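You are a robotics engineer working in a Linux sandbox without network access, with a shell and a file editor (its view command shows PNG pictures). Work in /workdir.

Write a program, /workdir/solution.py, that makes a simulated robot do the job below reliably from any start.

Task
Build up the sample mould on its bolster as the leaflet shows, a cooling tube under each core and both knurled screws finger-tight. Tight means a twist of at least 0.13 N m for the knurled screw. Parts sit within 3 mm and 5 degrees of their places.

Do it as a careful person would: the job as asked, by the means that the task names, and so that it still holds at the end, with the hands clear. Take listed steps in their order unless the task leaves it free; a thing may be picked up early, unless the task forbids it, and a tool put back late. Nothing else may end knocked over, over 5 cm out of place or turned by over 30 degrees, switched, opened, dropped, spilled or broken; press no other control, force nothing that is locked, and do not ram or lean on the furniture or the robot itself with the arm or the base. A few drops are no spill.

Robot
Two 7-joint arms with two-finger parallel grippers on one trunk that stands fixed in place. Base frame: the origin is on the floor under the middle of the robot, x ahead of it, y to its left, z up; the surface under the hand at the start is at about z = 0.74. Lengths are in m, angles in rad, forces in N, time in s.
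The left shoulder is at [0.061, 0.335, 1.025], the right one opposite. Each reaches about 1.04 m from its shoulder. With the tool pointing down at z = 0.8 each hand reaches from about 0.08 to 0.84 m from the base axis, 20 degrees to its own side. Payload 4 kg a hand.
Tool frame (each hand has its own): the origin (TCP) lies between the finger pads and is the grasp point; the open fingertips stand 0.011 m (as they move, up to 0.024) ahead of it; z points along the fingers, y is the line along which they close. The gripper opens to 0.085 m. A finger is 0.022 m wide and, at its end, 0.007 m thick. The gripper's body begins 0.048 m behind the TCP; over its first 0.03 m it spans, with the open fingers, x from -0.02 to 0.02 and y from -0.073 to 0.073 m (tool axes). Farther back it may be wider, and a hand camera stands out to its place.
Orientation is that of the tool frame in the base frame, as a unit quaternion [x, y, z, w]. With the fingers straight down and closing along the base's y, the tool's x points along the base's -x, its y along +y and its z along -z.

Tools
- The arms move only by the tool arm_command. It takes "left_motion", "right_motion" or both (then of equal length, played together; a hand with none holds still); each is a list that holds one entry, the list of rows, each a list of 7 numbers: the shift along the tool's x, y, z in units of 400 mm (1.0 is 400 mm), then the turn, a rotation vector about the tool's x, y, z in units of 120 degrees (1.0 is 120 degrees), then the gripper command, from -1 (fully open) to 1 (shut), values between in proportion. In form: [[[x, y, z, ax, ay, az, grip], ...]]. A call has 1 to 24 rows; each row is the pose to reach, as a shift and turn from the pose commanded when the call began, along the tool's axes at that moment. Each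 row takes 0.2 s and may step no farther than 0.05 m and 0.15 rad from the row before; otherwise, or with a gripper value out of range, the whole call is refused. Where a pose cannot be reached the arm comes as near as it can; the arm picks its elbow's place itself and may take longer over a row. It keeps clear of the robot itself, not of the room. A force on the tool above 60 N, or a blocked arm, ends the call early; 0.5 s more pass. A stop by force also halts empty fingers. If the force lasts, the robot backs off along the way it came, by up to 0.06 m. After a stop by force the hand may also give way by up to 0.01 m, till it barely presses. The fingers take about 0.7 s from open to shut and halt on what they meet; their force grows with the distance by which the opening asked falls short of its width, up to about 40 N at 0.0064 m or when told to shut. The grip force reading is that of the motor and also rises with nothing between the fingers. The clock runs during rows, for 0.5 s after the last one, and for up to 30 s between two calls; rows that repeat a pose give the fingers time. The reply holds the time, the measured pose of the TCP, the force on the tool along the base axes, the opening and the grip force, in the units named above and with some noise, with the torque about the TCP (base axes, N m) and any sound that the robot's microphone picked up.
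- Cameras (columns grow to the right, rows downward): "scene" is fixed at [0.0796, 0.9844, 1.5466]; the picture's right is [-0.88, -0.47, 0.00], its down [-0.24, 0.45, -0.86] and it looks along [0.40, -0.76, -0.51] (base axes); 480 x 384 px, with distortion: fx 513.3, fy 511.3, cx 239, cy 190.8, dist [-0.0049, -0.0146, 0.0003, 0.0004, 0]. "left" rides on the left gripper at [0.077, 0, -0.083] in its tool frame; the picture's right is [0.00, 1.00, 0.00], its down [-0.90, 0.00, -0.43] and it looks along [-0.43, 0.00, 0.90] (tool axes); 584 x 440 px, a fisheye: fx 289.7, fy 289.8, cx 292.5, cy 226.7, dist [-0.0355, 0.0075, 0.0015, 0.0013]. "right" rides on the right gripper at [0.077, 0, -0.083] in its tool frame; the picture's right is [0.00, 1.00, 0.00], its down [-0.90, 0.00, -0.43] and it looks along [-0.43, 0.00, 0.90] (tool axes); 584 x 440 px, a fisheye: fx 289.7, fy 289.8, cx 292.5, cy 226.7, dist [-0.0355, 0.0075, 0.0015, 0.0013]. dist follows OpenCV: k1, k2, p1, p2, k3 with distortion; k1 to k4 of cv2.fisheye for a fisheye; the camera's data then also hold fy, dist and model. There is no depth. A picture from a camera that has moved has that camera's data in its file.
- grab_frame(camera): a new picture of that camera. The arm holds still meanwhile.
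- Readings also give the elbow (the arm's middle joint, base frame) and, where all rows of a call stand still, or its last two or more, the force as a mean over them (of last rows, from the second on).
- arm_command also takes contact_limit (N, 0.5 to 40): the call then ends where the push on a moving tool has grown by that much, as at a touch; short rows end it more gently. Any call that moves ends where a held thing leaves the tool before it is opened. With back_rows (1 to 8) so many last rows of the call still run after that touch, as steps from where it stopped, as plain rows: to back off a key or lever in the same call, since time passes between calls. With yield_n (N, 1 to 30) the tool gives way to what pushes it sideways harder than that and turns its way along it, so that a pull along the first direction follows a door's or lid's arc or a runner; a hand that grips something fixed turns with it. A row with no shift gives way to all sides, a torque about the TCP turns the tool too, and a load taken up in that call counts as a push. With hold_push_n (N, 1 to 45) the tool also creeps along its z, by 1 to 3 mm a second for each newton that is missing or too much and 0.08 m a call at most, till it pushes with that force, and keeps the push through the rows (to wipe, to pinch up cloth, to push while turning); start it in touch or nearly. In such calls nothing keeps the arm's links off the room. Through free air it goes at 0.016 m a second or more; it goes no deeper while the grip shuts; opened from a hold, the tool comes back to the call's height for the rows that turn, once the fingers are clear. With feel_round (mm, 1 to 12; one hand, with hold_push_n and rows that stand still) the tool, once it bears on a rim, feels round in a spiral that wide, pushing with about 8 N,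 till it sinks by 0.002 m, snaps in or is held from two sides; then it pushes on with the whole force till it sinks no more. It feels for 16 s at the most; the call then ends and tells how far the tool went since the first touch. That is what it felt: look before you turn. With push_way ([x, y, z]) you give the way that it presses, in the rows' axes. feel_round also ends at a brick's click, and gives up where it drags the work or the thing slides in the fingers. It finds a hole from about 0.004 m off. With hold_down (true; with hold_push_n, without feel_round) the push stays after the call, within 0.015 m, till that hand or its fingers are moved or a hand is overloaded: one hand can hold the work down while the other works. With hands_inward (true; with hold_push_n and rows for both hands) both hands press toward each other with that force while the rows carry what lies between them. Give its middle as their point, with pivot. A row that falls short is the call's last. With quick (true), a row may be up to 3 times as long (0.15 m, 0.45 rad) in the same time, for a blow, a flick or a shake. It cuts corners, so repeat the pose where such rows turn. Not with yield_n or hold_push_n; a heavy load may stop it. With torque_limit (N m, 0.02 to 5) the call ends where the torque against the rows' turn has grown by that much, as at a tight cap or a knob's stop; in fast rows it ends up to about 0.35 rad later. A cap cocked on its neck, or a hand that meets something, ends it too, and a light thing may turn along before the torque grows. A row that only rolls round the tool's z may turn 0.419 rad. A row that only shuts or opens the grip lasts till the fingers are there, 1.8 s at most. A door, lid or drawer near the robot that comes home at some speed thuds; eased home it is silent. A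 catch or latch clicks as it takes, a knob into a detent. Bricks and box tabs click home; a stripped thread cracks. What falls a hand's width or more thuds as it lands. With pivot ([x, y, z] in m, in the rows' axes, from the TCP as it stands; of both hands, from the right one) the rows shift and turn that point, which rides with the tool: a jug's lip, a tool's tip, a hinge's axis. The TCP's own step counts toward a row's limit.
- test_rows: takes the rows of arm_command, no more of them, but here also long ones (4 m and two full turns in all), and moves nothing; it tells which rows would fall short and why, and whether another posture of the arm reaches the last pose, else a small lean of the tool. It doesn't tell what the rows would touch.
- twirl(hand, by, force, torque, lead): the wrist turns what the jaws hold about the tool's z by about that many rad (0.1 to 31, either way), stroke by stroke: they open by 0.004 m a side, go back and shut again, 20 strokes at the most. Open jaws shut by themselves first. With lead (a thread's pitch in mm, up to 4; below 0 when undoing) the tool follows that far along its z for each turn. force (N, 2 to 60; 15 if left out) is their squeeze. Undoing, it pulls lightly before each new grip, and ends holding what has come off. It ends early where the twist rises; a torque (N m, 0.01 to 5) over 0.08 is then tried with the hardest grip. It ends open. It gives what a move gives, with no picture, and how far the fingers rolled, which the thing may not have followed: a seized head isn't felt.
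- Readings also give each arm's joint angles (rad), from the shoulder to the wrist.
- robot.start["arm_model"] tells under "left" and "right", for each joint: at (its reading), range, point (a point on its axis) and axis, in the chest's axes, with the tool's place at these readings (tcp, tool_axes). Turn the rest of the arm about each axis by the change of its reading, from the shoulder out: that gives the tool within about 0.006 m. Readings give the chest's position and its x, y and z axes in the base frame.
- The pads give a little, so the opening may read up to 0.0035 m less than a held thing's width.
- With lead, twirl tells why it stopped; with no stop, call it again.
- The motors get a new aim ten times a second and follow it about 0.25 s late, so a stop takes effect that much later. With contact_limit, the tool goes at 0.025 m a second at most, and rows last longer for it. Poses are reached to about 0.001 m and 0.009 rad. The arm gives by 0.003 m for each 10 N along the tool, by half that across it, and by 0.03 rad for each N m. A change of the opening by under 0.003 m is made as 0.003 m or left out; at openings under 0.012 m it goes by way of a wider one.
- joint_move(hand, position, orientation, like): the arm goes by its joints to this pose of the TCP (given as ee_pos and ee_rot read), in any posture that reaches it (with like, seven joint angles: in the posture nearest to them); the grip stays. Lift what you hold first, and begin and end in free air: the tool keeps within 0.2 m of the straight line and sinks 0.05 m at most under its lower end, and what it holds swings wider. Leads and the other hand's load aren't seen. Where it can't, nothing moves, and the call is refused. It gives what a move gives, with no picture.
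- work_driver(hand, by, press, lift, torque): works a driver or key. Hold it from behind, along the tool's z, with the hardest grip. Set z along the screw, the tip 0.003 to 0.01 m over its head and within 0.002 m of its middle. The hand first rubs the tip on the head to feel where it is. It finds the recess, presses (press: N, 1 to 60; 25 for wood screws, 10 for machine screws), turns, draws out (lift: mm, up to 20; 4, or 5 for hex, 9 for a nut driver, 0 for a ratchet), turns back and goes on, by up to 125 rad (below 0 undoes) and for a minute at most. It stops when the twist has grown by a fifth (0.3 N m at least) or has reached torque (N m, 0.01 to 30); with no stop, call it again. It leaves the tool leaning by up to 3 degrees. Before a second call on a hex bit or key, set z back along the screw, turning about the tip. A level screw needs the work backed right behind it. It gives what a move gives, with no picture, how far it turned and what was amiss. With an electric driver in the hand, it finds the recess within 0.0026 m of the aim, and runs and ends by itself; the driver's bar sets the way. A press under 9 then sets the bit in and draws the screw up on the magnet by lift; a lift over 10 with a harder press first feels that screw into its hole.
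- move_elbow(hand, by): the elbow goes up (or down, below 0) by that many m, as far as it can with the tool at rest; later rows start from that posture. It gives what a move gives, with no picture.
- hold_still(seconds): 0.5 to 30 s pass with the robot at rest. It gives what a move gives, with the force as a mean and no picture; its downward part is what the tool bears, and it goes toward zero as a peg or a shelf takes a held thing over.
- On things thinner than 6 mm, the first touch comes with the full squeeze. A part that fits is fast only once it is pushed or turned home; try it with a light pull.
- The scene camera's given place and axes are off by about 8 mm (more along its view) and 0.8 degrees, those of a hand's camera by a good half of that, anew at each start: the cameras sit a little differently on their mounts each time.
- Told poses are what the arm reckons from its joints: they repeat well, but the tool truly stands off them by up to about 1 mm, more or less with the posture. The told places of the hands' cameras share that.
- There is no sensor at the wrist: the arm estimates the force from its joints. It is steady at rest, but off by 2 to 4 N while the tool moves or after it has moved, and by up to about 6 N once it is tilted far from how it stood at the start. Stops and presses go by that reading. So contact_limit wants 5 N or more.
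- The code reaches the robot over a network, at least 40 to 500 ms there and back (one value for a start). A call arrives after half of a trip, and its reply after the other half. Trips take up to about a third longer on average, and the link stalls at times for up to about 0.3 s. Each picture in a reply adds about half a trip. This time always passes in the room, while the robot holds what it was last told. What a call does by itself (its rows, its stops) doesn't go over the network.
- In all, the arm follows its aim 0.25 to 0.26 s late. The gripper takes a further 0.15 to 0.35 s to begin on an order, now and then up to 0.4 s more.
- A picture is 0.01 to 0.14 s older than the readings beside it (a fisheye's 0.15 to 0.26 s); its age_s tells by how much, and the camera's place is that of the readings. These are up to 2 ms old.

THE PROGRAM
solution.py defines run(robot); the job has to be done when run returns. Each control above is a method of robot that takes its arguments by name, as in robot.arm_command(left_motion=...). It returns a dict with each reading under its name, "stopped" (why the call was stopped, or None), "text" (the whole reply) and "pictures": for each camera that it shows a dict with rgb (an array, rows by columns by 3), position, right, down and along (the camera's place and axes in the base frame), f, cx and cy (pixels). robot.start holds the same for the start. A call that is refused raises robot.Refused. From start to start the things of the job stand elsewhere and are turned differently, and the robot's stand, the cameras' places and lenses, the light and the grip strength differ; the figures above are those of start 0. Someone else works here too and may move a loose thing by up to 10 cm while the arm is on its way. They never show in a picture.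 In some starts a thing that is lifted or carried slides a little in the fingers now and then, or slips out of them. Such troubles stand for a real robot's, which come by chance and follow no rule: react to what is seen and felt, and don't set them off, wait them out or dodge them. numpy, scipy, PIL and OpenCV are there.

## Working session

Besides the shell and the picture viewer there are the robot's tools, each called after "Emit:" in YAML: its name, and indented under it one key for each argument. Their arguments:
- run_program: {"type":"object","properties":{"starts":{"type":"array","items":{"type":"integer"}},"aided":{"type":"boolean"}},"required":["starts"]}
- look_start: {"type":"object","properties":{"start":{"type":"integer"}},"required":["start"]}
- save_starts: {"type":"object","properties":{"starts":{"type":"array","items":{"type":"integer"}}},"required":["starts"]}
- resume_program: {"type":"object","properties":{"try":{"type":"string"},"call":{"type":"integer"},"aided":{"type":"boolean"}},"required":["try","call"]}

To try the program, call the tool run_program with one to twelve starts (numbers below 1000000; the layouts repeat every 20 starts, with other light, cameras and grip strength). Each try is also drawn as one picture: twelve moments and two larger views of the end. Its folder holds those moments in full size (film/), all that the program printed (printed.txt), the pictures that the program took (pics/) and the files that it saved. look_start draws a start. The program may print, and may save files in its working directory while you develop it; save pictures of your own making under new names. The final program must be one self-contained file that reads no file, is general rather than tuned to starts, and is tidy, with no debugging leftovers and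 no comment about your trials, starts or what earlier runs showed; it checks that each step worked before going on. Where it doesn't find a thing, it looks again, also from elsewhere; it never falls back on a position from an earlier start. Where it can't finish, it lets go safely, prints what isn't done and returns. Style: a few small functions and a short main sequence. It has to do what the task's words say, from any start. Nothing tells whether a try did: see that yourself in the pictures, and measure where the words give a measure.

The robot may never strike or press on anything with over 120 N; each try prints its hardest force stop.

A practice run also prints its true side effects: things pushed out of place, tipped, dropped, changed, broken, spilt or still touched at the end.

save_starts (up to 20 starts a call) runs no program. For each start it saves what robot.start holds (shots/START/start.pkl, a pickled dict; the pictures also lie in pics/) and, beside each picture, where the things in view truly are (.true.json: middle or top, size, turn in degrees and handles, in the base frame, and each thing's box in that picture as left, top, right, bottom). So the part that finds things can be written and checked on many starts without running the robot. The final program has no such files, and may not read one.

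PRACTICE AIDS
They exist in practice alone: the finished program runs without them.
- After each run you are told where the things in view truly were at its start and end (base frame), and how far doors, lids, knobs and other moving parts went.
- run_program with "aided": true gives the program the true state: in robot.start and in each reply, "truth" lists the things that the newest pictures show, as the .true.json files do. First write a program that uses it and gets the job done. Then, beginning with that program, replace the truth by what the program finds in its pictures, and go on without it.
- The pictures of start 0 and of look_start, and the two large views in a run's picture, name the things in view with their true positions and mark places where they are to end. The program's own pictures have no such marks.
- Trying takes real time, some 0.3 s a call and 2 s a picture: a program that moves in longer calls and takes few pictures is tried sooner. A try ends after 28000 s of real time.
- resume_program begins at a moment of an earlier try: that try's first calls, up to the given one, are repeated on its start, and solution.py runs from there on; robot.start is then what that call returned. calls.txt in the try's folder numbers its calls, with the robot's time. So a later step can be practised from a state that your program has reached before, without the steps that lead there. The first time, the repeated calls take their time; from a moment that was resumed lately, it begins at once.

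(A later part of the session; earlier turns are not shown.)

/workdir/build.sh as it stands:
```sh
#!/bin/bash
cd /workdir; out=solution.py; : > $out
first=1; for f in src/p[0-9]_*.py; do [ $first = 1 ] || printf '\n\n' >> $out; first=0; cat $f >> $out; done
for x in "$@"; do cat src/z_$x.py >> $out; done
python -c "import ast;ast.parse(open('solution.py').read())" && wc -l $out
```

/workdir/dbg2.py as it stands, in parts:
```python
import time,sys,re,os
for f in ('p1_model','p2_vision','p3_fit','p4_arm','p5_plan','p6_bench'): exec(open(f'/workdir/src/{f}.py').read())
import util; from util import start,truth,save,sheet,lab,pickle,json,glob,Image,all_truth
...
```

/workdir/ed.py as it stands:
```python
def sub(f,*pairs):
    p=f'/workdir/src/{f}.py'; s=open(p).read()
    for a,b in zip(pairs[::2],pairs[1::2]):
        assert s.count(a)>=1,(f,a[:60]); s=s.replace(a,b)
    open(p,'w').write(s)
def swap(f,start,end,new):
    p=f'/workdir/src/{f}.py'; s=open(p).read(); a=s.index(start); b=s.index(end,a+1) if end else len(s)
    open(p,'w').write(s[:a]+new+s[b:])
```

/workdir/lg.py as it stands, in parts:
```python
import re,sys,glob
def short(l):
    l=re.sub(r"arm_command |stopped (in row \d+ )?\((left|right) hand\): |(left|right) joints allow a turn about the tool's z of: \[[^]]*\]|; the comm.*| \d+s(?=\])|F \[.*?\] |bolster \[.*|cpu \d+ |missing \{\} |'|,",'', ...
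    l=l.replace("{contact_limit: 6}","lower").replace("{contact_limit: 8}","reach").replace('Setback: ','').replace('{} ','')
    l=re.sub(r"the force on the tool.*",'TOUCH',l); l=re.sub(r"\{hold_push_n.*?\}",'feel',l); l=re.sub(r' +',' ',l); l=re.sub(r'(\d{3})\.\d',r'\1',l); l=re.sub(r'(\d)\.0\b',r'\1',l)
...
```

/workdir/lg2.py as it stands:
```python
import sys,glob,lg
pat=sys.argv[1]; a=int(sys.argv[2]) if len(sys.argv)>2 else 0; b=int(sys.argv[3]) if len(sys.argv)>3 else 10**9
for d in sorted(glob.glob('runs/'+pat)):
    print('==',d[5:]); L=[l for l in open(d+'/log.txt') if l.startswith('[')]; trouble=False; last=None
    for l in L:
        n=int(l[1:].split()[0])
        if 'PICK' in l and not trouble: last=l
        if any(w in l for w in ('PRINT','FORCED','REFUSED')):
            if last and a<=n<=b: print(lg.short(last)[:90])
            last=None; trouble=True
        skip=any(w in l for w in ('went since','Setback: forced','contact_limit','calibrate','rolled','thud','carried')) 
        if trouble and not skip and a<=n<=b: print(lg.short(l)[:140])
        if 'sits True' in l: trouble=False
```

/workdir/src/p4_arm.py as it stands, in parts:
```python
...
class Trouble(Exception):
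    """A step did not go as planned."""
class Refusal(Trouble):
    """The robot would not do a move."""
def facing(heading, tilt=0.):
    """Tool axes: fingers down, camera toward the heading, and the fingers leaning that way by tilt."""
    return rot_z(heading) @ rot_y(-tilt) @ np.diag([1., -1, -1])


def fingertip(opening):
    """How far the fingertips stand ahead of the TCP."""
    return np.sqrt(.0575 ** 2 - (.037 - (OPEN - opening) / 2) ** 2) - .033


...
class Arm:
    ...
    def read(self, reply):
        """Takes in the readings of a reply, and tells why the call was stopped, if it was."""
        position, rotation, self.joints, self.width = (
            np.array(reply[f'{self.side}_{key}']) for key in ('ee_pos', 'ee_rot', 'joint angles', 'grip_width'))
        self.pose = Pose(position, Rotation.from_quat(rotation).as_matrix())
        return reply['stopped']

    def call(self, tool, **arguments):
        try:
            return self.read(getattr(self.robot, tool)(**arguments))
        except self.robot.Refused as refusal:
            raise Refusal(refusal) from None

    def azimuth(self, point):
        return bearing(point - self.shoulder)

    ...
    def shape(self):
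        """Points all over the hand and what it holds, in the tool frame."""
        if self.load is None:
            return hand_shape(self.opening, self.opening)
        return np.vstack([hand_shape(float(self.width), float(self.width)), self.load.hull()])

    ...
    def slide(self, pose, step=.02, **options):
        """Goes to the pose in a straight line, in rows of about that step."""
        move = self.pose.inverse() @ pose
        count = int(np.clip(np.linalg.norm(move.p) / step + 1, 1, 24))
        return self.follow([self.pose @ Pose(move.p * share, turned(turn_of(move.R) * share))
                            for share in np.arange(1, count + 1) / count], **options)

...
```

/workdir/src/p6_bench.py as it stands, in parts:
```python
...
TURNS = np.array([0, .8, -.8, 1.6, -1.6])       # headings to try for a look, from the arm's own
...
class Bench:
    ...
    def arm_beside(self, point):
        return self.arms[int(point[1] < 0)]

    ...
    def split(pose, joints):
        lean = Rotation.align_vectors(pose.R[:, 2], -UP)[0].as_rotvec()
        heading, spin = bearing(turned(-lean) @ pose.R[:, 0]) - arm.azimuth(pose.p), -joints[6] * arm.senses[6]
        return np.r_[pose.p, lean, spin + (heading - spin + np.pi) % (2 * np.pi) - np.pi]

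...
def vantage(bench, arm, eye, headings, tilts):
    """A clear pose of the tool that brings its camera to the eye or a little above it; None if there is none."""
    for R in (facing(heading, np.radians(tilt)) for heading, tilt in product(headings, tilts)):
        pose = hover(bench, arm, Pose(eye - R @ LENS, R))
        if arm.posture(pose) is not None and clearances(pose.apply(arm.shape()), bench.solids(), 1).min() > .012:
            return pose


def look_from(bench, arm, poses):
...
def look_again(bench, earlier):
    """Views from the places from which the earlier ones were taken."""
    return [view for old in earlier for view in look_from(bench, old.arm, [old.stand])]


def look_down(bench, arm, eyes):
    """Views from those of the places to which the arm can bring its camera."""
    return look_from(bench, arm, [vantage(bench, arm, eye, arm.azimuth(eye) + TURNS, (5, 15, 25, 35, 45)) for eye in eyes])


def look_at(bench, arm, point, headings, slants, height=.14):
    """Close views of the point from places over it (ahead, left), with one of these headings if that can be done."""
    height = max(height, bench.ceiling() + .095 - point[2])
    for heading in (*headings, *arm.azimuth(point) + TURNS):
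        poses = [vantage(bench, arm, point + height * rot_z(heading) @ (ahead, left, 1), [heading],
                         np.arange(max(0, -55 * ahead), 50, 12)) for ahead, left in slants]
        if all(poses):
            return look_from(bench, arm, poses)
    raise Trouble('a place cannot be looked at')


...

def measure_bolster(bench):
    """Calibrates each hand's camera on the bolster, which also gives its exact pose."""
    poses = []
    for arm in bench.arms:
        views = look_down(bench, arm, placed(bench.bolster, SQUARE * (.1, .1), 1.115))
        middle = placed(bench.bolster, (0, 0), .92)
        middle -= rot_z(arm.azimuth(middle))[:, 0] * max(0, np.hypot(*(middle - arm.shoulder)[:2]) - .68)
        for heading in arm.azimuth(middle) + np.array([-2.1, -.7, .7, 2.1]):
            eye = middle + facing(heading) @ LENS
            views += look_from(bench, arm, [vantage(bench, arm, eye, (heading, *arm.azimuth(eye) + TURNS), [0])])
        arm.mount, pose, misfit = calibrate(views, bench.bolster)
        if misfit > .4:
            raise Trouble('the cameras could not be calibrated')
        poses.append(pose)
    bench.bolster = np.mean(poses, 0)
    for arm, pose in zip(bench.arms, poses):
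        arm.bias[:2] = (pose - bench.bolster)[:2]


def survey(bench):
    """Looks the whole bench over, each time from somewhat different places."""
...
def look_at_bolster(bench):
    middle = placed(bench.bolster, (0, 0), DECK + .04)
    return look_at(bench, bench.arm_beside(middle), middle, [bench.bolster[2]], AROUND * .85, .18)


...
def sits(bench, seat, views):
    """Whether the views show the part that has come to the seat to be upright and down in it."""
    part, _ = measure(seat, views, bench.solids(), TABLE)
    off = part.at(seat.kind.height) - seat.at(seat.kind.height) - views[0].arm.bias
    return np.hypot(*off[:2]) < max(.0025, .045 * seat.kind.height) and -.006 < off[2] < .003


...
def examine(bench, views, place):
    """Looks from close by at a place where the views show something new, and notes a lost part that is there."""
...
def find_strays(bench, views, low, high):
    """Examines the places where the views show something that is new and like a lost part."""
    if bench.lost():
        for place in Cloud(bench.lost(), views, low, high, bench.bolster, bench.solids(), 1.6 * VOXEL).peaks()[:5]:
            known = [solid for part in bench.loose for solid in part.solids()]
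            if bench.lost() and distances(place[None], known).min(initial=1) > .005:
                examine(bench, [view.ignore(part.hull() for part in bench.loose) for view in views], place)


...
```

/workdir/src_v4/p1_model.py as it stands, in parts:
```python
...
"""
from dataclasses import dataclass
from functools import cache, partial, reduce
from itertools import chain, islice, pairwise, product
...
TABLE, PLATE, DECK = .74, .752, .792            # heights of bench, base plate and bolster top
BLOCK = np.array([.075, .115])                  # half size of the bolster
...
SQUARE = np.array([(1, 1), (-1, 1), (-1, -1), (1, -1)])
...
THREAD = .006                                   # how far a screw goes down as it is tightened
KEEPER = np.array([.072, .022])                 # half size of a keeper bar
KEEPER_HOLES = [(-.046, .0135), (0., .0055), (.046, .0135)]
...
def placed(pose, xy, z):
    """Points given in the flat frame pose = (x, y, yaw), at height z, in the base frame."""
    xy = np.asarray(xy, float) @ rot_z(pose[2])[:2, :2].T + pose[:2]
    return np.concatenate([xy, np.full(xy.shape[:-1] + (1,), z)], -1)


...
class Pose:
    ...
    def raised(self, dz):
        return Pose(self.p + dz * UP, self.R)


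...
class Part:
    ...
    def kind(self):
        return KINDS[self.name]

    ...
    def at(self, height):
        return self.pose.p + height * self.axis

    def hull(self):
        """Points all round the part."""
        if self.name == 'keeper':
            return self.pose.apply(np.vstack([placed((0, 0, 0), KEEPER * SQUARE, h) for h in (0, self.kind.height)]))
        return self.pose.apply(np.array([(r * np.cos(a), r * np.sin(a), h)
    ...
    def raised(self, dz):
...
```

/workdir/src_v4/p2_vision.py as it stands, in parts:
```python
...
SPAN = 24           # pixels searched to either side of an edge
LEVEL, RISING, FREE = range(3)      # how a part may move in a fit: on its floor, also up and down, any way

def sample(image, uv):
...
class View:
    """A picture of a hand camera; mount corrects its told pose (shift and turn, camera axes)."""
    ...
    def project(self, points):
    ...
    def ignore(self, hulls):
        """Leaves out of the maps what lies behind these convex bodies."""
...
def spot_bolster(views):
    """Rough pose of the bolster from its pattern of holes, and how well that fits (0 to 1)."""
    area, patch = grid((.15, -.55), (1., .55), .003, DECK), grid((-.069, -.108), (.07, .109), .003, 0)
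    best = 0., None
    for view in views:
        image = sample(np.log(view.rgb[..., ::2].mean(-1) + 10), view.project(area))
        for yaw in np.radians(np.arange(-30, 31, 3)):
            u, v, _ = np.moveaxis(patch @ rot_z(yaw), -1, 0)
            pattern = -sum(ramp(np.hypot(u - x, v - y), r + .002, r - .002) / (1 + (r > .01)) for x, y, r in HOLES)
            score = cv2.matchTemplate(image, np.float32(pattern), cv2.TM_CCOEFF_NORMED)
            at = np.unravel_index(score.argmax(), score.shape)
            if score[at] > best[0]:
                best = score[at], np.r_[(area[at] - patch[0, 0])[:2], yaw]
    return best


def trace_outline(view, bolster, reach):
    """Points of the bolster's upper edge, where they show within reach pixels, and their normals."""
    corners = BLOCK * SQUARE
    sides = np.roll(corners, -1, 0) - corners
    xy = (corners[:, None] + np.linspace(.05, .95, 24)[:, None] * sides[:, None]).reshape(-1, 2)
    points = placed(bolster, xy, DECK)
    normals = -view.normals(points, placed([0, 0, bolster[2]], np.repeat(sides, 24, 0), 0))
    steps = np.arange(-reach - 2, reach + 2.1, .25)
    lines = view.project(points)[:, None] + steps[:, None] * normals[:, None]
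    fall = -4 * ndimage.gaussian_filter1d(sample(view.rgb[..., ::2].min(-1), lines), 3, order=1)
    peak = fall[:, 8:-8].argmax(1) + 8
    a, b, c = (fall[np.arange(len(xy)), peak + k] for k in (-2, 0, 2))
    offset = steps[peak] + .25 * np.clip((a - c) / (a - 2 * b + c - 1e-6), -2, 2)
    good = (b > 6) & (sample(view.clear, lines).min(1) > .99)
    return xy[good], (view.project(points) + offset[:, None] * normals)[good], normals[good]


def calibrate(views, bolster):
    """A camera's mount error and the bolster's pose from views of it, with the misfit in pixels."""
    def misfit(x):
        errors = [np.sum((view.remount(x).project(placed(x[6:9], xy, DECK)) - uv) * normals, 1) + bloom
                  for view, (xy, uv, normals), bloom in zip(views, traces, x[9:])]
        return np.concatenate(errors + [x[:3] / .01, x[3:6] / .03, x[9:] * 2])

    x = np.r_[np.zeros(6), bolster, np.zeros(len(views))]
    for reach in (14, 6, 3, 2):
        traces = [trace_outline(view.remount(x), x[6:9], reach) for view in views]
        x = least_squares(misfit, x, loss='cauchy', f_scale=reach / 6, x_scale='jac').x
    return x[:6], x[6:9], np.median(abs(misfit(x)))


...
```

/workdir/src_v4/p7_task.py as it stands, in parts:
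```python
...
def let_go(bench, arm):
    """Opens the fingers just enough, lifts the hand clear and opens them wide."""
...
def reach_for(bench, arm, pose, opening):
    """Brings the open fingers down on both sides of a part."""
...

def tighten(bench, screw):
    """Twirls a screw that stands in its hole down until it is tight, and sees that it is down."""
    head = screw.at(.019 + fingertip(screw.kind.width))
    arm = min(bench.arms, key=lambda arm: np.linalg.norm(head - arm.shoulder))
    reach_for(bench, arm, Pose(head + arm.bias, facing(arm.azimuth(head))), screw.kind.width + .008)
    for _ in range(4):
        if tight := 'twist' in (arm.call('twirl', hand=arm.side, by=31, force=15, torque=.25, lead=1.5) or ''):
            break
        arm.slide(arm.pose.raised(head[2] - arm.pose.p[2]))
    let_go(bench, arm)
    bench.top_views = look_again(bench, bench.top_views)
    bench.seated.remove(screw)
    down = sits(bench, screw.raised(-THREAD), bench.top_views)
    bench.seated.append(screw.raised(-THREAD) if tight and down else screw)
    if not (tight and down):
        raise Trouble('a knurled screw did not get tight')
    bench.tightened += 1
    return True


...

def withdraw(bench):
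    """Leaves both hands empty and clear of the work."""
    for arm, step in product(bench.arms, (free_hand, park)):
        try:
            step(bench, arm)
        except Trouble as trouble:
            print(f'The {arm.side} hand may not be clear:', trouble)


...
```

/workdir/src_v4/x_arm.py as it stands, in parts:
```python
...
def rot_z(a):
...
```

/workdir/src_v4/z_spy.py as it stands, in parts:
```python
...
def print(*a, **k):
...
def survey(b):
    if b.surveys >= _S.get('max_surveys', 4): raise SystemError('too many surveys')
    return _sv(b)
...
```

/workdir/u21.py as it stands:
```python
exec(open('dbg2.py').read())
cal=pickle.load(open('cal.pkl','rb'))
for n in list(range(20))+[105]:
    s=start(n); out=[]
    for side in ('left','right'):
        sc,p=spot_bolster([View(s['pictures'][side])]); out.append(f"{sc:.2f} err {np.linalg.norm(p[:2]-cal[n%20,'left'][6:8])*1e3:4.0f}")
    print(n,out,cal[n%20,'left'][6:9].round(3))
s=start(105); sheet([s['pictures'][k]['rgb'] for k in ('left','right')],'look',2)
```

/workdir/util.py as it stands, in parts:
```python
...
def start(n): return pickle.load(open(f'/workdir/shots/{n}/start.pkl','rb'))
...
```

View /workdir/v/look.png

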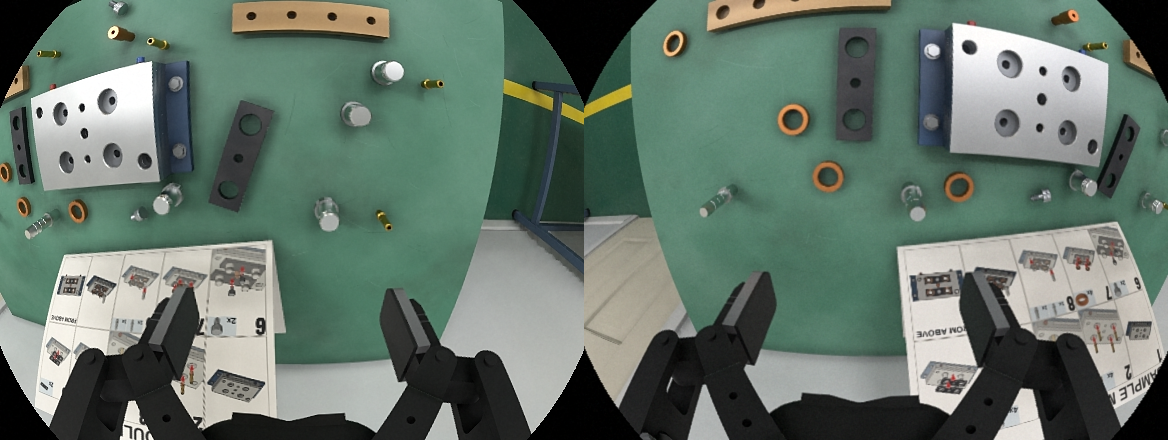

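```bash
cd /workdir && export OMP_NUM_THREADS=1 OPENBLAS_NUM_THREADS=1; python - <<'EOF'
exec(open('dbg2.py').read())
v=View(start(105)['pictures']['right']); sc,p=spot_bolster([v]); uv=v.project(placed(p,BLOCK*SQUARE,DECK)); print('false match at pixels',uv.round().tolist(), 'values', sample(v.rgb,uv[None]).round().tolist())
EOF
f(){ awk -v a=$2 -v b=$3 '{n=substr($1,2)+0; if(n>=a&&n<=b) print}' runs/$1/log.txt | cut -c1-${4:-230}; }; f 019_start100 548 642; echo; f 019_start102 555 640; echo; f 019_start101 741 760 300;  python lg2.py '019_start118'
```

```text
false match at pixels [[636.0, 110.0], [632.0, 38.0], [579.0, 24.0], [589.0, 113.0]] values [[[0.0, 0.0, 0.0], [0.0, 0.0, 0.0], [3.0, 3.0, 4.0], [0.0, 0.0, 0.0]]]
[550 1110s]     arm_command r {'contact_limit': 8} [655.9, -120.3, 832.7] F [0.3, -3.0, 1.8] w 0.0283 | 
[551 1172s]     twirl r {'by': 31, 'force': 15, 'torque': 0.25, 'lead': 1.5} [656.1, -119.1, 828.6] F [-0.5, -1.6, 0.5] w 0.0296 | 
[551 1172s]         fingers rolled: 15.708
[553 1240s]     twirl r {'by': 31, 'force': 15, 'torque': 0.25, 'lead': 1.5} [656.3, -119.6, 830.5] F [1.5, -0.9, 1.1] w 0.0296 | 
[553 1240s]         fingers rolled: 11.257
[555 1297s]     twirl r {'by': 31, 'force': 15, 'torque': 0.25, 'lead': 1.5} [656.4, -119.5, 832.2] F [1.0, -0.1, 0.7] w 0.0296 | it turns too hard, or the strokes slip, at about 0.20 N m
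[555 1297s]         fingers rolled: 5.498
[557 1371s]     twirl r {'by': 31, 'force': 15, 'torque': 0.25, 'lead': 1.5} [656.5, -119.5, 832.6] F [1.3, -3.4, 2.0] w 0.0309 | 
[557 1371s]         fingers rolled: 12.357
[570 1389s] sits True screw [0.2, 0.0, 0.1] [0.77, 0.78] 
[570 1389s] PRINT Setback: a knurled screw did not get tight
[629 1482s]     arm_command r {'contact_limit': 8} [656.8, -120.2, 833.5] F [1.0, 0.0, 2.0] w 0.0283 | 
[630 1524s]     twirl r {'by': 31, 'force': 15, 'torque': 0.25, 'lead': 1.5} [655.8, -119.6, 833.8] F [-0.1, -1.2, 0.3] w 0.0296 | the twist at the wrist rose to the torque asked for
[630 1524s]         fingers rolled: 6.405
[642 1540s] sits True screw [0.4, -0.0, 0.0] [0.76, 0.77] 

[557 1286s]     arm_command r {'contact_limit': 8} [608.0, -121.1, 833.8] F [-1.1, -2.4, 0.6] w 0.0279 | 
[558 1348s]     twirl r {'by': 31, 'force': 15, 'torque': 0.25, 'lead': 1.5} [606.7, -120.4, 829.8] F [-0.6, -0.8, 0.5] w 0.0296 | 
[558 1348s]         fingers rolled: 15.882
[560 1424s]     twirl r {'by': 31, 'force': 15, 'torque': 0.25, 'lead': 1.5} [606.5, -120.4, 831.9] F [0.3, -1.4, 0.2] w 0.0304 | 
[560 1424s]         fingers rolled: 15.708
[562 1496s]     twirl r {'by': 31, 'force': 15, 'torque': 0.25, 'lead': 1.5} [606.9, -120.5, 833.5] F [-0.1, -2.4, -0.2] w 0.0296 | 
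[562 1496s]         fingers rolled: 7.854
[564 1529s]     twirl r {'by': 31, 'force': 15, 'torque': 0.25, 'lead': 1.5} [606.9, -121.9, 834.2] F [-0.5, -1.1, -0.1] w 0.0296 | it turns too hard, or the strokes slip, at about 0.23 N m
[564 1529s]         fingers rolled: 2.88
[577 1551s] sits True screw [0.2, -0.0, -0.2] [0.74, 0.75] 
[577 1551s] PRINT Setback: a knurled screw did not get tight
[636 1660s]     arm_command r {'contact_limit': 8} [608.5, -121.0, 833.0] F [-0.1, -1.7, 0.9] w 0.0276 | 
[637 1725s]     twirl r {'by': 31, 'force': 15, 'torque': 0.25, 'lead': 1.5} [608.0, -119.0, 833.8] F [-0.7, -0.7, 0.4] w 0.0296 | 
[637 1725s]         fingers rolled: 12.758
[639 1773s]     twirl r {'by': 31, 'force': 15, 'torque': 0.25, 'lead': 1.5} [607.5, -120.7, 834.1] F [-0.3, -1.2, -0.6] w 0.0296 | the twist at the wrist rose to the torque asked for
[639 1773s]         fingers rolled: 3.351

[741 1456s] inspect screw shift [0.8, 0.7, 0.0] lean 90 [0.57, 0.58] 
[741 1456s] PICK screw left cost 0.29 at [608.0, 228.8, 766.9] tilt 58 head -36.0 -> [533.5, -3.1, 833.5] 32 90.0 w 20.0
[744 1470s]     arm_command l {'contact_limit': 8} [608.4, 229.0, 766.4] F [-2.1, -0.7, -1.2] w 0.0304 | 
[749 1481s]         left hand out of reach, approached as far as the arm can: row 2 (row 2: joint 7 at its end (1 is at the shoulder); short by 0.008 m and 0.105 rad)
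[749 1481s]     no glide the arm fell short
[749 1481s] REFUSED joint_move it found no way there; nothing moved {'position': [0.75, 0.21, 0.97], 'like': [0.25, 0.59, 0.0, 1.78, -0.89, -0.25, -0.69]} [[0.923, 0.843, 1.162, 1.901, 1.571, -1.264, -3.065], [-1.374, 0.047, 0.14, 1.717, -0.009, 1.377, 0.014]]
[755 1494s]     arm_command l {'contact_limit': 6} [608.3, 227.7, 766.1] F [-2.9, 0.2, 2.8] w 0.0197 | 
[758 1499s] PRINT Setback: it found no way there; nothing moved
== 019_start118
[178] PICK tube left cost 0.07 at [402 104 793] tilt 0 head -30 -> [484 -22.9 821] 0 -45 w
[183] PRINT the cooling tube is not in the fingers
[197] peaks [[435 93 752] [487 61 844]]
[210] stray deck [tube] -> [] tube at [441 94 746] lean 92 0.74 err [0.6 1 0.1] tilt 93 cpu 6
[216] inspect tube shift [0.2 0.3 0] lean 0 [0.79 0.79] err [-0.2 1.1 0] tilt 0
[216] PICK tube left cost 0.09 at [385 63.1 793] tilt 0 head -45 -> [484 -22.9 821] 0 -15 w 10
[226] l feel [483 -22.5 821] w 0.0099 | it sank and bears again or is held from two sides
[240] sits True tube [0.1 0.4 -3.4] [0.74 0.74] err [0.7 1.1 0] tilt 0
[272] PICK tube left cost 0.22 at [610 370 763] tilt 60 head -21 -> [645 380 795] 32 75 w 
[280] REFUSED joint_move it found no way there; nothing moved {position: [0.65 0.38 0.9] like: [-0.32 1.02 0 0.81 -0.46 1.63 -0.94]} [[0.218
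[289] PRINT it found no way there; nothing moved
[299] peaks []
[354] peaks [[650 354 748]]
[366] stray bench [tube] -> [] tube at [640 359 746] lean 92 0.74 err [-0.9 0.5 0.1] tilt 93 cpu 6
[375] inspect tube shift [-0.1 -0.2 0] lean 92 [0.74 0.74] err [-1 0.4 0.1] tilt 93
[375] PICK tube left cost 0.53 at [610 370 763] tilt 60 head -22 -> [649 219 795] 32 60 w 10
[394] inspect tube shift [0.1 1.3 0] lean 0 [0.79 0.79] err [-0.2 1.4 0] tilt 0
[394] PICK tube left cost 0.05 at [640 204 793] tilt 0 head -15 -> [484 -114 821] 0 -45 w 10
[416] sits True tube [0.4 -0.3 -2.5] [0.72 0.72] err [0.8 1.1 0] tilt 0
[563] PICK keeper right cost 0.20 at [573 -296 763] tilt 0 head -17 -> [556 -68.8 843] 0 9
[570] PRINT the held thing left the tool
[583] peaks [[543 -259 756] [591 -259 764] [583 -239 816]]
[595] stray deck [keeper] -> [] keeper at [570 -280 746] lean 0 0.62 err [1.4 0.4 0] tilt 0 cpu 9
[602] inspect keeper shift [0.1 -0.5 0] lean 0 [0.67 0.67] err [-1.3 0.4 0] tilt 0
[602] PICK keeper left cost 0.22 at [492 419 763] tilt 0 head -14 -> [556 -68.8 843] 0 -90 w 44
[625] sits True keeper [0.7 0.2 -0.5] [0.66 0.66] err [0.7 1.2 0] tilt 0
[683] PICK screw right cost 0.36 at [588 -519 769] tilt 53 head -42 -> [559 -80.7 833] 20 
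[690] PRINT the held thing left the tool
[703] peaks []
[758] peaks [[582 -386 756]]
[771] stray bench [screw] -> [] screw at [589 -383 750] lean 90 0.58 cpu 6
[780] inspect screw shift [0.2 -0.5 0] lean 90 [0.6 0.6]
[780] PICK screw right cost 0.93 at [587 -379 765] tilt 0 head -61 -> [638 -312 765] 0 -66 w 32
[801] inspect screw shift [1.2 3.7 0] lean 90 [0.54 0.55]
[801] PICK screw right cost 0.77 at [617 -323 765] tilt 52 head 23 -> [556 -84 832] 38 -90 w 20
[824] sits True screw [-0.1 -0.1 0.9] [0.71 0.71]
[833] PICK screw right cost 1.50 at [612 -214 773] tilt 16 head -58 -> [611 -526 769] 15 4
[840] PRINT the held thing left the tool
[853] peaks []
[908] peaks [[558 -334 752]]
[921] stray bench [screw] -> [] screw at [559 -336 756] lean 178 0.59 cpu 5
[930] inspect screw shift [-0 0.6 -0.4] lean 178 [0.4 0.57]
[930] PICK screw right cost 0.88 at [562 -352 774] tilt 73 head 105 -> [619 -536 768] 15 2 w 10
[952] inspect screw shift [1.4 -0.5 0] lean 90 [0.56 0.56]
[952] PICK screw right cost 0.28 at [574 -537 764] tilt 64 head 1 -> [484 -83.6 833] 26 -90 w 20
[974] sits True screw [-0.1 -0 0.9] [0.72 0.73]
[1102] PICK ring right cost 0.40 at [385 -95.7 764] tilt 0 head 30 -> [484 -114 828] 0 45 
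[1107] PRINT the stripper ring is not in the fingers
[1120] peaks [[383 -127 752] [411 -103 856]]
[1132] stray deck [ring] -> [] ring at [393 -119 746] lean 0 0.81 err [1.2 0.9 0] tilt 0 cpu 6
[1138] inspect ring shift [0.3 -0.1 0] lean 0 [0.81 0.81] err [1.5 0.8 0] tilt 0
[1138] PICK ring right cost 0.48 at [389 -116 765] tilt 12 head 138 -> [488 -118 829] 12 -45 w 40
[1145] right hand would fall short: row 24 (row 24: joint 6 7 at its end (1 is at the shoulder); short by 0.001 m and 0.925 rad; another pos
[1145] no glide the arm cannot go there straight
[1149] r feel [486 -118 829] w 0.0396 | it sank and bears again or is held from two sides; the com
[1162] sits True ring [0.1 -0.1 0.8] [0.73 0.73] err [0.8 1.1 0] tilt 0
```

```bash
cd /workdir && export OMP_NUM_THREADS=1 OPENBLAS_NUM_THREADS=1; python - <<'EOF'
from ed import *
sub('p1_model','''from dataclasses import dataclass
''','''import re
from contextlib import suppress
from dataclasses import dataclass
''','''KEEPER = np.array([.072''','''TWIST, LEAST_TWIST = .25, .15                   # asked of the wrist for a screw, and enough if the pads slip (N m)
KEEPER = np.array([.072''')
sub('p2_vision','''    best = 0., None
''','''    best, grain = (0., None), np.float32(np.indices(area.shape[:2]).sum(0) % 2) * .04     # keeps blank areas from matching
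''','''view.project(area))
''','''view.project(area)) + grain
''','''from views of it, with the misfit in pixels."""''','''from views of it, and the share of its outline that fits."""''',
'''    return x[:6], x[6:9], np.median(abs(misfit(x)))''','''    return x[:6], x[6:9], np.sum(abs(misfit(x)[:-6 - len(views)]) < 1) / (4 * MARKS * len(views))''',
'''np.linspace(.05, .95, 24)''','''np.linspace(.05, .95, MARKS)''','''np.repeat(sides, 24, 0)''','''np.repeat(sides, MARKS, 0)''',
'''LEVEL, RISING''','''MARKS = 24          # points traced on each side of the bolster
LEVEL, RISING''')
swap('p6_bench','''    for heading in (*headings, *arm.azimuth(point) + TURNS):''','def measure_bolster','''    best = []
    for heading in (*headings, *arm.azimuth(point) + TURNS):
        poses = (vantage(bench, arm, point + height * rot_z(heading) @ (ahead, left, 1), [heading],
                         np.arange(max(0, -55 * ahead), 50, 12)) for ahead, left in slants)
        if len(best) < len(slants):
            best = max(best, list(filter(None, poses)), key=len)
    if len(best) < 2:
        raise Refusal('a place cannot be looked at')
    return look_from(bench, arm, best)


def find_bolster(bench, robot, eye):
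    """The rough pose of the bolster, seen from the eye or, with none, in the first pictures."""
    bench.bolster = None
    if eye is None:
        score, pose = spot_bolster([View(robot.start['pictures'][arm.side]) for arm in bench.arms])
    else:
        score, pose = spot_bolster(look_down(bench, bench.arm_beside(eye), [eye]))
    if score < .45:
        raise Trouble('the bolster was not found')
    return pose


''')
sub('p6_bench','''        arm.mount, pose, misfit = calibrate(views, bench.bolster)
        if misfit > .4:
            raise Trouble('the cameras could not be calibrated')
        poses.append(pose)
''','''        mount, pose, share = calibrate(views, bench.bolster)
        if share < .4:
            raise Trouble('the cameras could not be calibrated')
        arm.mount = mount
        poses.append(pose)
''','''                examine(bench, [view.ignore(part.hull() for part in bench.loose) for view in views], place)
''','''                with suppress(Refusal):
                    examine(bench, [view.ignore(part.hull() for part in bench.loose) for view in views], place)
''')
swap('p7_task','def tighten','def withdraw','''def twirl(arm):
    """Turns the screw between the fingers onward; true once its twist tells that it is tight."""
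    report = arm.call('twirl', hand=arm.side, by=31, force=15, torque=TWIST, lead=1.5) or ''
    slip = re.search(r'([\\d.]+) N m', report)
    return float(slip[1]) >= LEAST_TWIST if slip else 'twist' in report


def tighten(bench, screw):
    """Twirls a screw that stands in its hole down until it is tight, and sees that it is down."""
    head = screw.at(.019 + fingertip(screw.kind.width))
    arm = min(bench.arms, key=lambda arm: np.linalg.norm(head - arm.shoulder))
    reach_for(bench, arm, Pose(head + arm.bias, facing(arm.azimuth(head))), screw.kind.width + .008)
    for _ in range(6):
        if tight := twirl(arm):
            break
        arm.slide(arm.pose.raised(head[2] - arm.pose.p[2]))
    let_go(bench, arm)
    bench.top_views = look_again(bench, bench.top_views)
    bench.seated.remove(screw)
    down = sits(bench, screw.raised(-THREAD), bench.top_views)
    bench.seated.append(screw.raised(-THREAD) if tight and down else screw)
    if not (tight and down):
        raise Trouble('a knurled screw did not get tight')
    bench.tightened += 1
    return True


def get_ready(bench, robot):
    """Finds the bolster, calibrates the cameras on it and surveys the bench; after a setback it looks from elsewhere."""
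    for eye in [None, *np.array([(x, y, 1.15) for y, x in product((.1, -.1, .3, -.3), (.5, .65))])]:
        try:
            bench.bolster = find_bolster(bench, robot, eye)
            measure_bolster(bench)
            bench.overview = survey(bench)
            bench.top_views = look_at_bolster(bench)
            return
        except Trouble as trouble:
            print('Setback:', trouble)
    raise Trouble('the bench could not be surveyed')


''')
EOF
python u21.py | tail -10; cat > u22.py <<'EOF'
exec(open('dbg2.py').read())
def views(run,a,b):
    V=[]
    for f in sorted(glob.glob(run+'/pics/*.png')):
        k,side=os.path.basename(f)[:-4].split('_')
        if a<=int(k)<=b and side!='scene':
            d=json.load(open(f[:-4]+'.json')); d['rgb']=np.array(Image.open(f).convert('RGB')); V.append((side,View(d)))
    return V
cal=pickle.load(open('cal.pkl','rb'))
for run in sorted(glob.glob('runs/01[6-9]_start*')):
    n=int(run.split('start')[1])
    if not os.path.exists(run+'/log.txt'): continue
    ks=[int(m) for m in re.findall(r'\[(\d+) \d+s\] calibrate',open(run+'/log.txt').read())][:2]
    out=[]
    for side,(a,b) in zip(('left','right'),pairwise([1]+[k+1 for k in ks])):
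        V=[v for s,v in views(run,a,b) if s==side]
        if V: out.append((len(V),round(float(calibrate(V,np.array([.28,.407,.016]) if n==105 else cal[n%20,'left'][6:9]+.004)[2]),2)))
    print(n,out,end='; ')
EOF
python u22.py
```

```text
11 ['0.51 err    4', '0.67 err    7'] [ 0.62 -0.07 -0.  ]
12 ['0.54 err   13', '0.45 err    5'] [0.67  0.03  0.001]
13 ['0.91 err    6', '0.86 err    3'] [ 0.52   0.03  -0.003]
14 ['0.86 err    4', '0.92 err    9'] [0.47  0.03  0.002]
15 ['0.89 err    1', '0.91 err    2'] [ 0.571 -0.021 -0.002]
16 ['0.88 err    9', '0.88 err    6'] [ 0.471 -0.019  0.001]
17 ['0.55 err    7', '0.54 err   12'] [ 0.621  0.08  -0.   ]
18 ['0.85 err    6', '0.92 err    5'] [ 0.52  -0.07   0.001]
19 ['0.71 err    7', '0.85 err    7'] [ 0.57   0.03  -0.001]
105 ['0.84 err    4', '0.78 err   10'] [ 0.42   0.03  -0.002]
3 [(6, 0.86), (4, 0.87)]; 4 [(6, 0.87), (4, 0.88)]; 10 [(6, 0.88), (4, 0.88)]; 11 [(6, 0.82), (4, 0.88)]; 12 [(6, 0.84), (4, 0.74)]; 13 [(6, 0.88), (4, 0.86)]; 14 [(6, 0.87), (4, 0.87)]; 15 [(6, 0.88), (4, 0.87)]; 16 [(6, 0.88), (4, 0.88)]; 17 [(6, 0.89), (4, 0.77)]; 18 [(6, 0.89), (4, 0.86)]; 19 [(6, 0.88), (4, 0.87)]; 11 [(6, 0.82), (4, 0.89)]; 13 [(6, 0.88), (4, 0.86)]; 14 [(6, 0.87), (4, 0.87)]; 16 [(6, 0.88), (4, 0.88)]; 18 [(6, 0.89), (4, 0.86)]; 100 [(6, 0.79), (4, 0.88)]; 101 [(6, 0.91), (4, 0.87)]; 102 [(6, 0.83), (4, 0.89)]; 104 [(6, 0.88), (4, 0.88)]; 105 [(6, 0.13), (1, 0.0)]; 118 [(6, 0.88), (4, 0.88)]; 
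```

```bash
cd /workdir && sed -i "s/_S.get('max_surveys', 4)/_S.get('max_surveys', 7)/" src/z_spy.py && ./build.sh spy; df -h /workdir | tail -1; du -sh runs
```

```text
1733 solution.py
/dev/vda        252G  5.6G   76G   7% /
4.1G	runs
```

Emit:
run_program:
  starts: [105,106,107,108,112,117]
  aided: true

```text
start 105: the program ran to its end; ended at 1692 s after 738 calls; force stops 0; side effects: none; picture: runs/021_start105/film.png
truly, at the start (base frame, m): brass cooling tube middle [0.318, 0.142, 0.765], turned -58.0 degrees; mould core middle [0.528, 0.14, 0.766], turned -56.0 degrees; bronze stripper ring middle [0.459, -0.271, 0.746], turned 55.0 degrees; brass cooling tube middle [0.369, 0.482, 0.765], turned 103.0 degrees; mould core middle [0.42, 0.384, 0.766], turned 178.0 degrees; bronze stripper ring middle [0.536, -0.229, 0.746], turned -79.0 degrees; brass cooling tube middle [0.279, -0.064, 0.765], turned 103.0 degrees; mould core middle [0.551, 0.355, 0.766], turned -161.0 degrees; bronze stripper ring middle [0.55, -0.057, 0.746], turned -109.0 degrees; brass cooling tube middle [0.557, 0.433, 0.765], turned -64.0 degrees; mould core middle [0.363, 0.421, 0.766], turned 60.0 degrees; bronze stripper ring middle [0.316, -0.457, 0.746], turned 145.0 degrees; keeper bar middle [0.479, 0.24, 0.746], turned 159.0 degrees; keeper bar middle [0.417, -0.192, 0.746], turned -2.0 degrees; copper sprue puller middle [0.292, 0.084, 0.764], turned 130.0 degrees; thick guide pillar middle [0.555, -0.124, 0.784], turned 41.0 degrees
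truly, at the end (base frame, m): mould core middle [0.384, 0.076, 0.806], turned -88.0 degrees; bronze stripper ring middle [0.456, -0.016, 0.81], turned 87.0 degrees; mould core middle [0.456, -0.016, 0.806], turned 120.0 degrees; bronze stripper ring middle [0.456, 0.076, 0.81], turned -49.0 degrees; mould core middle [0.456, 0.076, 0.806], turned 166.0 degrees; bronze stripper ring middle [0.384, 0.076, 0.81], turned -124.0 degrees; mould core middle [0.384, -0.016, 0.806], turned 2.0 degrees; bronze stripper ring middle [0.384, -0.016, 0.81], turned -140.0 degrees; keeper bar middle [0.455, 0.029, 0.798], turned 90.0 degrees; keeper bar middle [0.385, 0.03, 0.798], turned 90.0 degrees; copper sprue puller middle [0.42, 0.03, 0.792], turned 122.0 degrees; thick guide pillar middle [0.468, 0.126, 0.812], turned 56.0 degrees; thin guide pillar middle [0.372, -0.066, 0.812], turned 93.0 degrees; knurled screw middle [0.456, 0.03, 0.8], turned 96.0 degrees; knurled screw middle [0.384, 0.03, 0.8], turned -108.0 degrees
calls 738 t 1692.0 cpu 98 MB 334

start 106: the program ran to its end; ended at 2056 s after 898 calls; force stops 0; side effects: none; picture: runs/021_start106/film.png
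truly, at the start (base frame, m): brass cooling tube middle [0.468, 0.205, 0.765], turned -73.0 degrees; mould core middle [0.581, 0.339, 0.766], turned -92.0 degrees; bronze stripper ring middle [0.388, -0.007, 0.746], turned -143.0 degrees; brass cooling tube middle [0.341, 0.36, 0.765], turned 46.0 degrees; mould core middle [0.355, 0.174, 0.766], turned 57.0 degrees; bronze stripper ring middle [0.331, -0.148, 0.746], turned 109.0 degrees; brass cooling tube middle [0.682, 0.056, 0.765], turned -158.0 degrees; mould core middle [0.635, 0.12, 0.766], turned 168.0 degrees; bronze stripper ring middle [0.473, -0.337, 0.746], turned -103.0 degrees; brass cooling tube middle [0.63, 0.247, 0.765], turned -64.0 degrees; mould core middle [0.409, 0.11, 0.766], turned 126.0 degrees; bronze stripper ring middle [0.713, -0.362, 0.746], turned 148.0 degrees; keeper bar middle [0.606, 0.465, 0.746], turned 14.0 degrees; keeper bar middle [0.56, -0.223, 0.746], turned 127.0 degrees; copper sprue puller middle [0.456, -0.431, 0.764], turned 56.0 degrees; thick guide pillar middle [0.489, -0.48, 0.784], turned 98.0 degrees
truly, at the end (base frame, m): mould core middle [0.556, 0.076, 0.806], turned -122.0 degrees; bronze stripper ring middle [0.484, 0.076, 0.81], turned 44.0 degrees; mould core middle [0.484, 0.076, 0.806], turned 59.0 degrees; bronze stripper ring middle [0.484, -0.015, 0.81], turned -179.0 degrees; mould core middle [0.556, -0.016, 0.806], turned 153.0 degrees; bronze stripper ring middle [0.556, 0.076, 0.81], turned -59.0 degrees; mould core middle [0.484, -0.016, 0.806], turned 63.0 degrees; bronze stripper ring middle [0.556, -0.016, 0.81], turned -107.0 degrees; keeper bar middle [0.556, 0.03, 0.798], turned -90.0 degrees; keeper bar middle [0.484, 0.03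, 0.798], turned -90.0 degrees; copper sprue puller middle [0.52, 0.03, 0.792], turned 79.0 degrees; thick guide pillar middle [0.568, 0.126, 0.812], turned -155.0 degrees; thin guide pillar middle [0.472, -0.066, 0.812], turned 56.0 degrees; knurled screw middle [0.556, 0.03, 0.8], turned 67.0 degrees; knurled screw middle [0.484, 0.03, 0.8], turned -177.0 degrees
Setback: stopped (right hand): the held thing left the tool; the commanded pose
Setback: the stripper ring is not in the fingers
Setback: the stripper ring is not in the fingers
calls 898 t 2056.2 cpu 146 MB 434

start 107: the program ran to its end; ended at 2190 s after 1011 calls; force stops 0; side effects: none; picture: runs/021_start107/film.png
truly, at the start (base frame, m): brass cooling tube middle [0.38, 0.183, 0.765], turned -98.0 degrees; mould core middle [0.676, 0.254, 0.766], turned 2.0 degrees; bronze stripper ring middle [0.501, -0.596, 0.746], turned -132.0 degrees; brass cooling tube middle [0.431, 0.066, 0.765], turned 108.0 degrees; mould core middle [0.613, 0.406, 0.766], turned 134.0 degrees; bronze stripper ring middle [0.509, -0.328, 0.746], turned -78.0 degrees; brass cooling tube middle [0.382, 0.342, 0.765], turned -171.0 degrees; mould core middle [0.447, -0.061, 0.766], turned 108.0 degrees; bronze stripper ring middle [0.379, -0.382, 0.746], turned -125.0 degrees; brass cooling tube middle [0.636, 0.263, 0.765], turned 28.0 degrees; mould core middle [0.621, 0.336, 0.766], turned -68.0 degrees; bronze stripper ring middle [0.749, -0.409, 0.746], turned 158.0 degrees; keeper bar middle [0.636, 0.128, 0.746], turned -17.0 degrees; keeper bar middle [0.559, -0.257, 0.746], turned -5.0 degrees; copper sprue puller middle [0.502, -0.396, 0.764], turned 103.0 degrees; thick guide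 pillar middle [0.682, -0.349, 0.784], turned -20.0 degrees
truly, at the end (base frame, m): mould core middle [0.534, -0.024, 0.806], turned -30.0 degrees; bronze stripper ring middle [0.605, -0.116, 0.81], turned -61.0 degrees; mould core middle [0.534, -0.116, 0.806], turned 74.0 degrees; bronze stripper ring middle [0.606, -0.023, 0.81], turned -31.0 degrees; mould core middle [0.606, -0.116, 0.806], turned 89.0 degrees; bronze stripper ring middle [0.534, -0.116, 0.81], turned -154.0 degrees; mould core middle [0.606, -0.024, 0.806], turned -99.0 degrees; bronze stripper ring middle [0.533, -0.024, 0.81], turned -150.0 degrees; keeper bar middle [0.606, -0.07, 0.798], turned -90.0 degrees; keeper bar middle [0.534, -0.07, 0.798], turned 90.0 degrees; copper sprue puller middle [0.57, -0.07, 0.792], turned 142.0 degrees; thick guide pillar middle [0.618, 0.026, 0.812], turned 26.0 degrees; thin guide pillar middle [0.522, -0.166, 0.812], turned 93.0 degrees; knurled screw middle [0.606, -0.07, 0.8], turned -26.0 degrees; knurled screw middle [0.534, -0.07, 0.8], turned 9.0 degrees
Setback: stopped in row 22 (right hand): the held thing left the tool; the comm
Setback: the knurled screw is not in the fingers
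calls 1009 t 2189.9 cpu 140 MB 442

start 108: the program ran to its end; ended at 2641 s after 1230 calls; force stops 0; side effects: none; picture: runs/021_start108/film.png
truly, at the start (base frame, m): brass cooling tube middle [0.596, 0.281, 0.765], turned 62.0 degrees; mould core middle [0.394, 0.14, 0.766], turned 46.0 degrees; bronze stripper ring middle [0.592, -0.389, 0.746], turned 76.0 degrees; brass cooling tube middle [0.426, 0.475, 0.765], turned -36.0 degrees; mould core middle [0.781, 0.404, 0.766], turned 154.0 degrees; bronze stripper ring middle [0.433, -0.095, 0.746], turned -90.0 degrees; brass cooling tube middle [0.381, 0.324, 0.765], turned 165.0 degrees; mould core middle [0.688, 0.172, 0.766], turned 146.0 degrees; bronze stripper ring middle [0.398, 0.023, 0.746], turned 21.0 degrees; brass cooling tube middle [0.54, 0.242, 0.765], turned -24.0 degrees; mould core middle [0.459, 0.179, 0.766], turned -19.0 degrees; bronze stripper ring middle [0.722, -0.235, 0.746], turned 165.0 degrees; keeper bar middle [0.569, 0.507, 0.746], turned -56.0 degrees; keeper bar middle [0.755, -0.441, 0.746], turned -103.0 degrees; copper sprue puller middle [0.461, 0.013, 0.764], turned 120.0 degrees; thick guide pillar middle [0.536, -0.21, 0.784], turned 27.0 degrees
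truly, at the end (base frame, m): mould core middle [0.534, 0.076, 0.806], turned 76.0 degrees; bronze stripper ring middle [0.535, 0.076, 0.81], turned 150.0 degrees; mould core middle [0.534, -0.016, 0.806], turned 64.0 degrees; bronze stripper ring middle [0.534, -0.016, 0.81], turned -61.0 degrees; mould core middle [0.606, 0.076, 0.806], turned 134.0 degrees; bronze stripper ring middle [0.606, 0.076, 0.81], turned 21.0 degrees; mould core middle [0.606, -0.016, 0.806], turned -34.0 degrees; bronze stripper ring middle [0.606, -0.016, 0.81], turned -129.0 degrees; keeper bar middle [0.606, 0.03, 0.798], turned -90.0 degrees; keeper bar middle [0.534, 0.03, 0.798], turned -90.0 degrees; copper sprue puller middle [0.57, 0.03, 0.792], turned 99.0 degrees; thick guide pillar middle [0.618, 0.126, 0.812], turned 57.0 degrees; thin guide pillar middle [0.522, -0.066, 0.812], turned 76.0 degrees; knurled screw middle [0.606, 0.03, 0.8], turned -69.0 degrees; knurled screw middle [0.534, 0.03, 0.8], turned -114.0 degrees
Setback: stopped in row 18 (left hand): the held thing left the tool; the comma
Setback: the cooling tube is not in the fingers
Setback: the cooling tube is not in the fingers
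Setback: the stripper ring is not in the fingers
Setback: the stripper ring is not in the fingers
calls 1230 t 2640.9 cpu 195 MB 460

start 112: the program ran to its end; ended at 1805 s after 1025 calls; force stops 0; side effects: none; picture: runs/021_start112/film.png
truly, at the start (base frame, m): brass cooling tube middle [0.773, 0.064, 0.765], turned -160.0 degrees; mould core middle [0.638, 0.269, 0.766], turned -135.0 degrees; bronze stripper ring middle [0.798, -0.379, 0.746], turned -98.0 degrees; brass cooling tube middle [0.581, 0.267, 0.765], turned 70.0 degrees; mould core middle [0.624, 0.363, 0.766], turned -102.0 degrees; bronze stripper ring middle [0.616, -0.29, 0.746], turned -67.0 degrees; brass cooling tube middle [0.487, 0.102, 0.765], turned -139.0 degrees; mould core middle [0.55, 0.12, 0.766], turned 102.0 degrees; bronze stripper ring middle [0.485, -0.076, 0.746], turned -16.0 degrees; brass cooling tube middle [0.859, 0.202, 0.765], turned 74.0 degrees; mould core middle [0.464, 0.254, 0.766], turned -130.0 degrees; bronze stripper ring middle [0.724, -0.296, 0.746], turned -45.0 degrees; keeper bar middle [0.703, 0.286, 0.746], turned -87.0 degrees; keeper bar middle [0.706, -0.159, 0.746], turned 20.0 degrees; copper sprue puller middle [0.514, 0.035, 0.764], turned -8.0 degrees; thick guide pillar middle [0.648, -0.429, 0.784], turned 20.0 degrees
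truly, at the end (base frame, m): mould core middle [0.706, -0.015, 0.806], turned -165.0 degrees; bronze stripper ring middle [0.798, -0.379, 0.746], turned -98.0 degrees; mould core middle [0.706, 0.077, 0.806], turned -132.0 degrees; bronze stripper ring middle [0.616, -0.29, 0.746], turned -67.0 degrees; mould core middle [0.634, -0.016, 0.806], turned 117.0 degrees; bronze stripper ring middle [0.485, -0.076, 0.746], turned -16.0 degrees; mould core middle [0.634, 0.076, 0.806], turned -144.0 degrees; bronze stripper ring middle [0.724, -0.296, 0.746], turned -45.0 degrees; keeper bar middle [0.706, 0.031, 0.798], turned -90.0 degrees; keeper bar middle [0.634, 0.03, 0.798], turned 90.0 degrees; copper sprue puller middle [0.67, 0.03, 0.792], turned -9.0 degrees; thick guide pillar middle [0.648, -0.429, 0.784], turned 20.0 degrees; thin guide pillar middle [0.659, -0.357, 0.784], turned -25.0 degrees; knurled screw middle [0.83, -0.314, 0.749], turned -38.0 degrees; knurled screw middle [0.466, -0.412, 0.75], turned -22.0 degrees
Setback: the bolster was not found
Setback: the bolster was not found
Setback: the core is not in the fingers
Setback: a place cannot be looked at
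Setback: a place cannot be looked at
Setback: a place cannot be looked at
Setback: a place cannot be looked at
Setback: a place cannot be looked at
Setback: a place cannot be looked at
Setback: a place cannot be looked at
Setback: a place cannot be looked at
Setback: a place cannot be looked at
Setback: a place cannot be looked at
Stopped: gave up on the knurled screw
Not done: knurled screw, 2 of 2 not in place
Not done: stripper ring, 4 of 4 not in place
Not done: thick guide pillar, 1 of 1 not in place
Not done: thin guide pillar, 1 of 1 not in place
Not done: knurled screw, 2 of 2 not tight
calls 1024 t 1805.2 cpu 136 MB 472

start 117: the program ran to its end; ended at 1915 s after 859 calls; force stops 1, the hardest at 88 N; side effects: none; picture: runs/021_start117/film.png
truly, at the start (base frame, m): brass cooling tube middle [0.56, 0.367, 0.765], turned 102.0 degrees; mould core middle [0.562, 0.464, 0.766], turned -144.0 degrees; bronze stripper ring middle [0.754, -0.265, 0.746], turned 43.0 degrees; brass cooling tube middle [0.784, 0.326, 0.765], turned -37.0 degrees; mould core middle [0.473, 0.107, 0.766], turned -12.0 degrees; bronze stripper ring middle [0.464, -0.007, 0.746], turned -70.0 degrees; brass cooling tube middle [0.529, 0.557, 0.765], turned 176.0 degrees; mould core middle [0.771, 0.372, 0.766], turned -137.0 degrees; bronze stripper ring middle [0.605, -0.303, 0.746], turned 118.0 degrees; brass cooling tube middle [0.616, 0.431, 0.765], turned -79.0 degrees; mould core middle [0.462, 0.52, 0.766], turned -172.0 degrees; bronze stripper ring middle [0.706, -0.396, 0.746], turned -75.0 degrees; keeper bar middle [0.669, 0.305, 0.746], turned -69.0 degrees; keeper bar middle [0.68, -0.125, 0.746], turned 14.0 degrees; copper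 sprue puller middle [0.419, -0.228, 0.764], turned 10.0 degrees; thick guide pillar middle [0.688, -0.236, 0.784], turned -95.0 degrees
truly, at the end (base frame, m): mould core middle [0.656, 0.126, 0.806], turned -174.0 degrees; bronze stripper ring middle [0.584, 0.035, 0.81], turned 73.0 degrees; mould core middle [0.584, 0.034, 0.806], turned -17.0 degrees; bronze stripper ring middle [0.656, 0.126, 0.81], turned -70.0 degrees; mould core middle [0.656, 0.034, 0.806], turned -175.0 degrees; bronze stripper ring middle [0.656, 0.035, 0.81], turned 162.0 degrees; mould core middle [0.584, 0.126, 0.806], turned 147.0 degrees; bronze stripper ring middle [0.584, 0.126, 0.81], turned -15.0 degrees; keeper bar middle [0.656, 0.08, 0.798], turned -90.0 degrees; keeper bar middle [0.584, 0.08, 0.798], turned 90.0 degrees; copper sprue puller middle [0.62, 0.08, 0.792], turned 10.0 degrees; thick guide pillar middle [0.668, 0.176, 0.812], turned -79.0 degrees; thin guide pillar middle [0.572, -0.016, 0.812], turned -113.0 degrees; knurled screw middle [0.584, 0.08, 0.8], turned -142.0 degrees; knurled screw middle [0.656, 0.08, 0.8], turned 91.0 degrees
Setback: the fingers met something on their way down
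Setback: the knurled screw is not in the fingers
Setback: stopped (left hand): the force on the tool passed its limit at 88 N (t
calls 859 t 1915.1 cpu 126 MB 426
```

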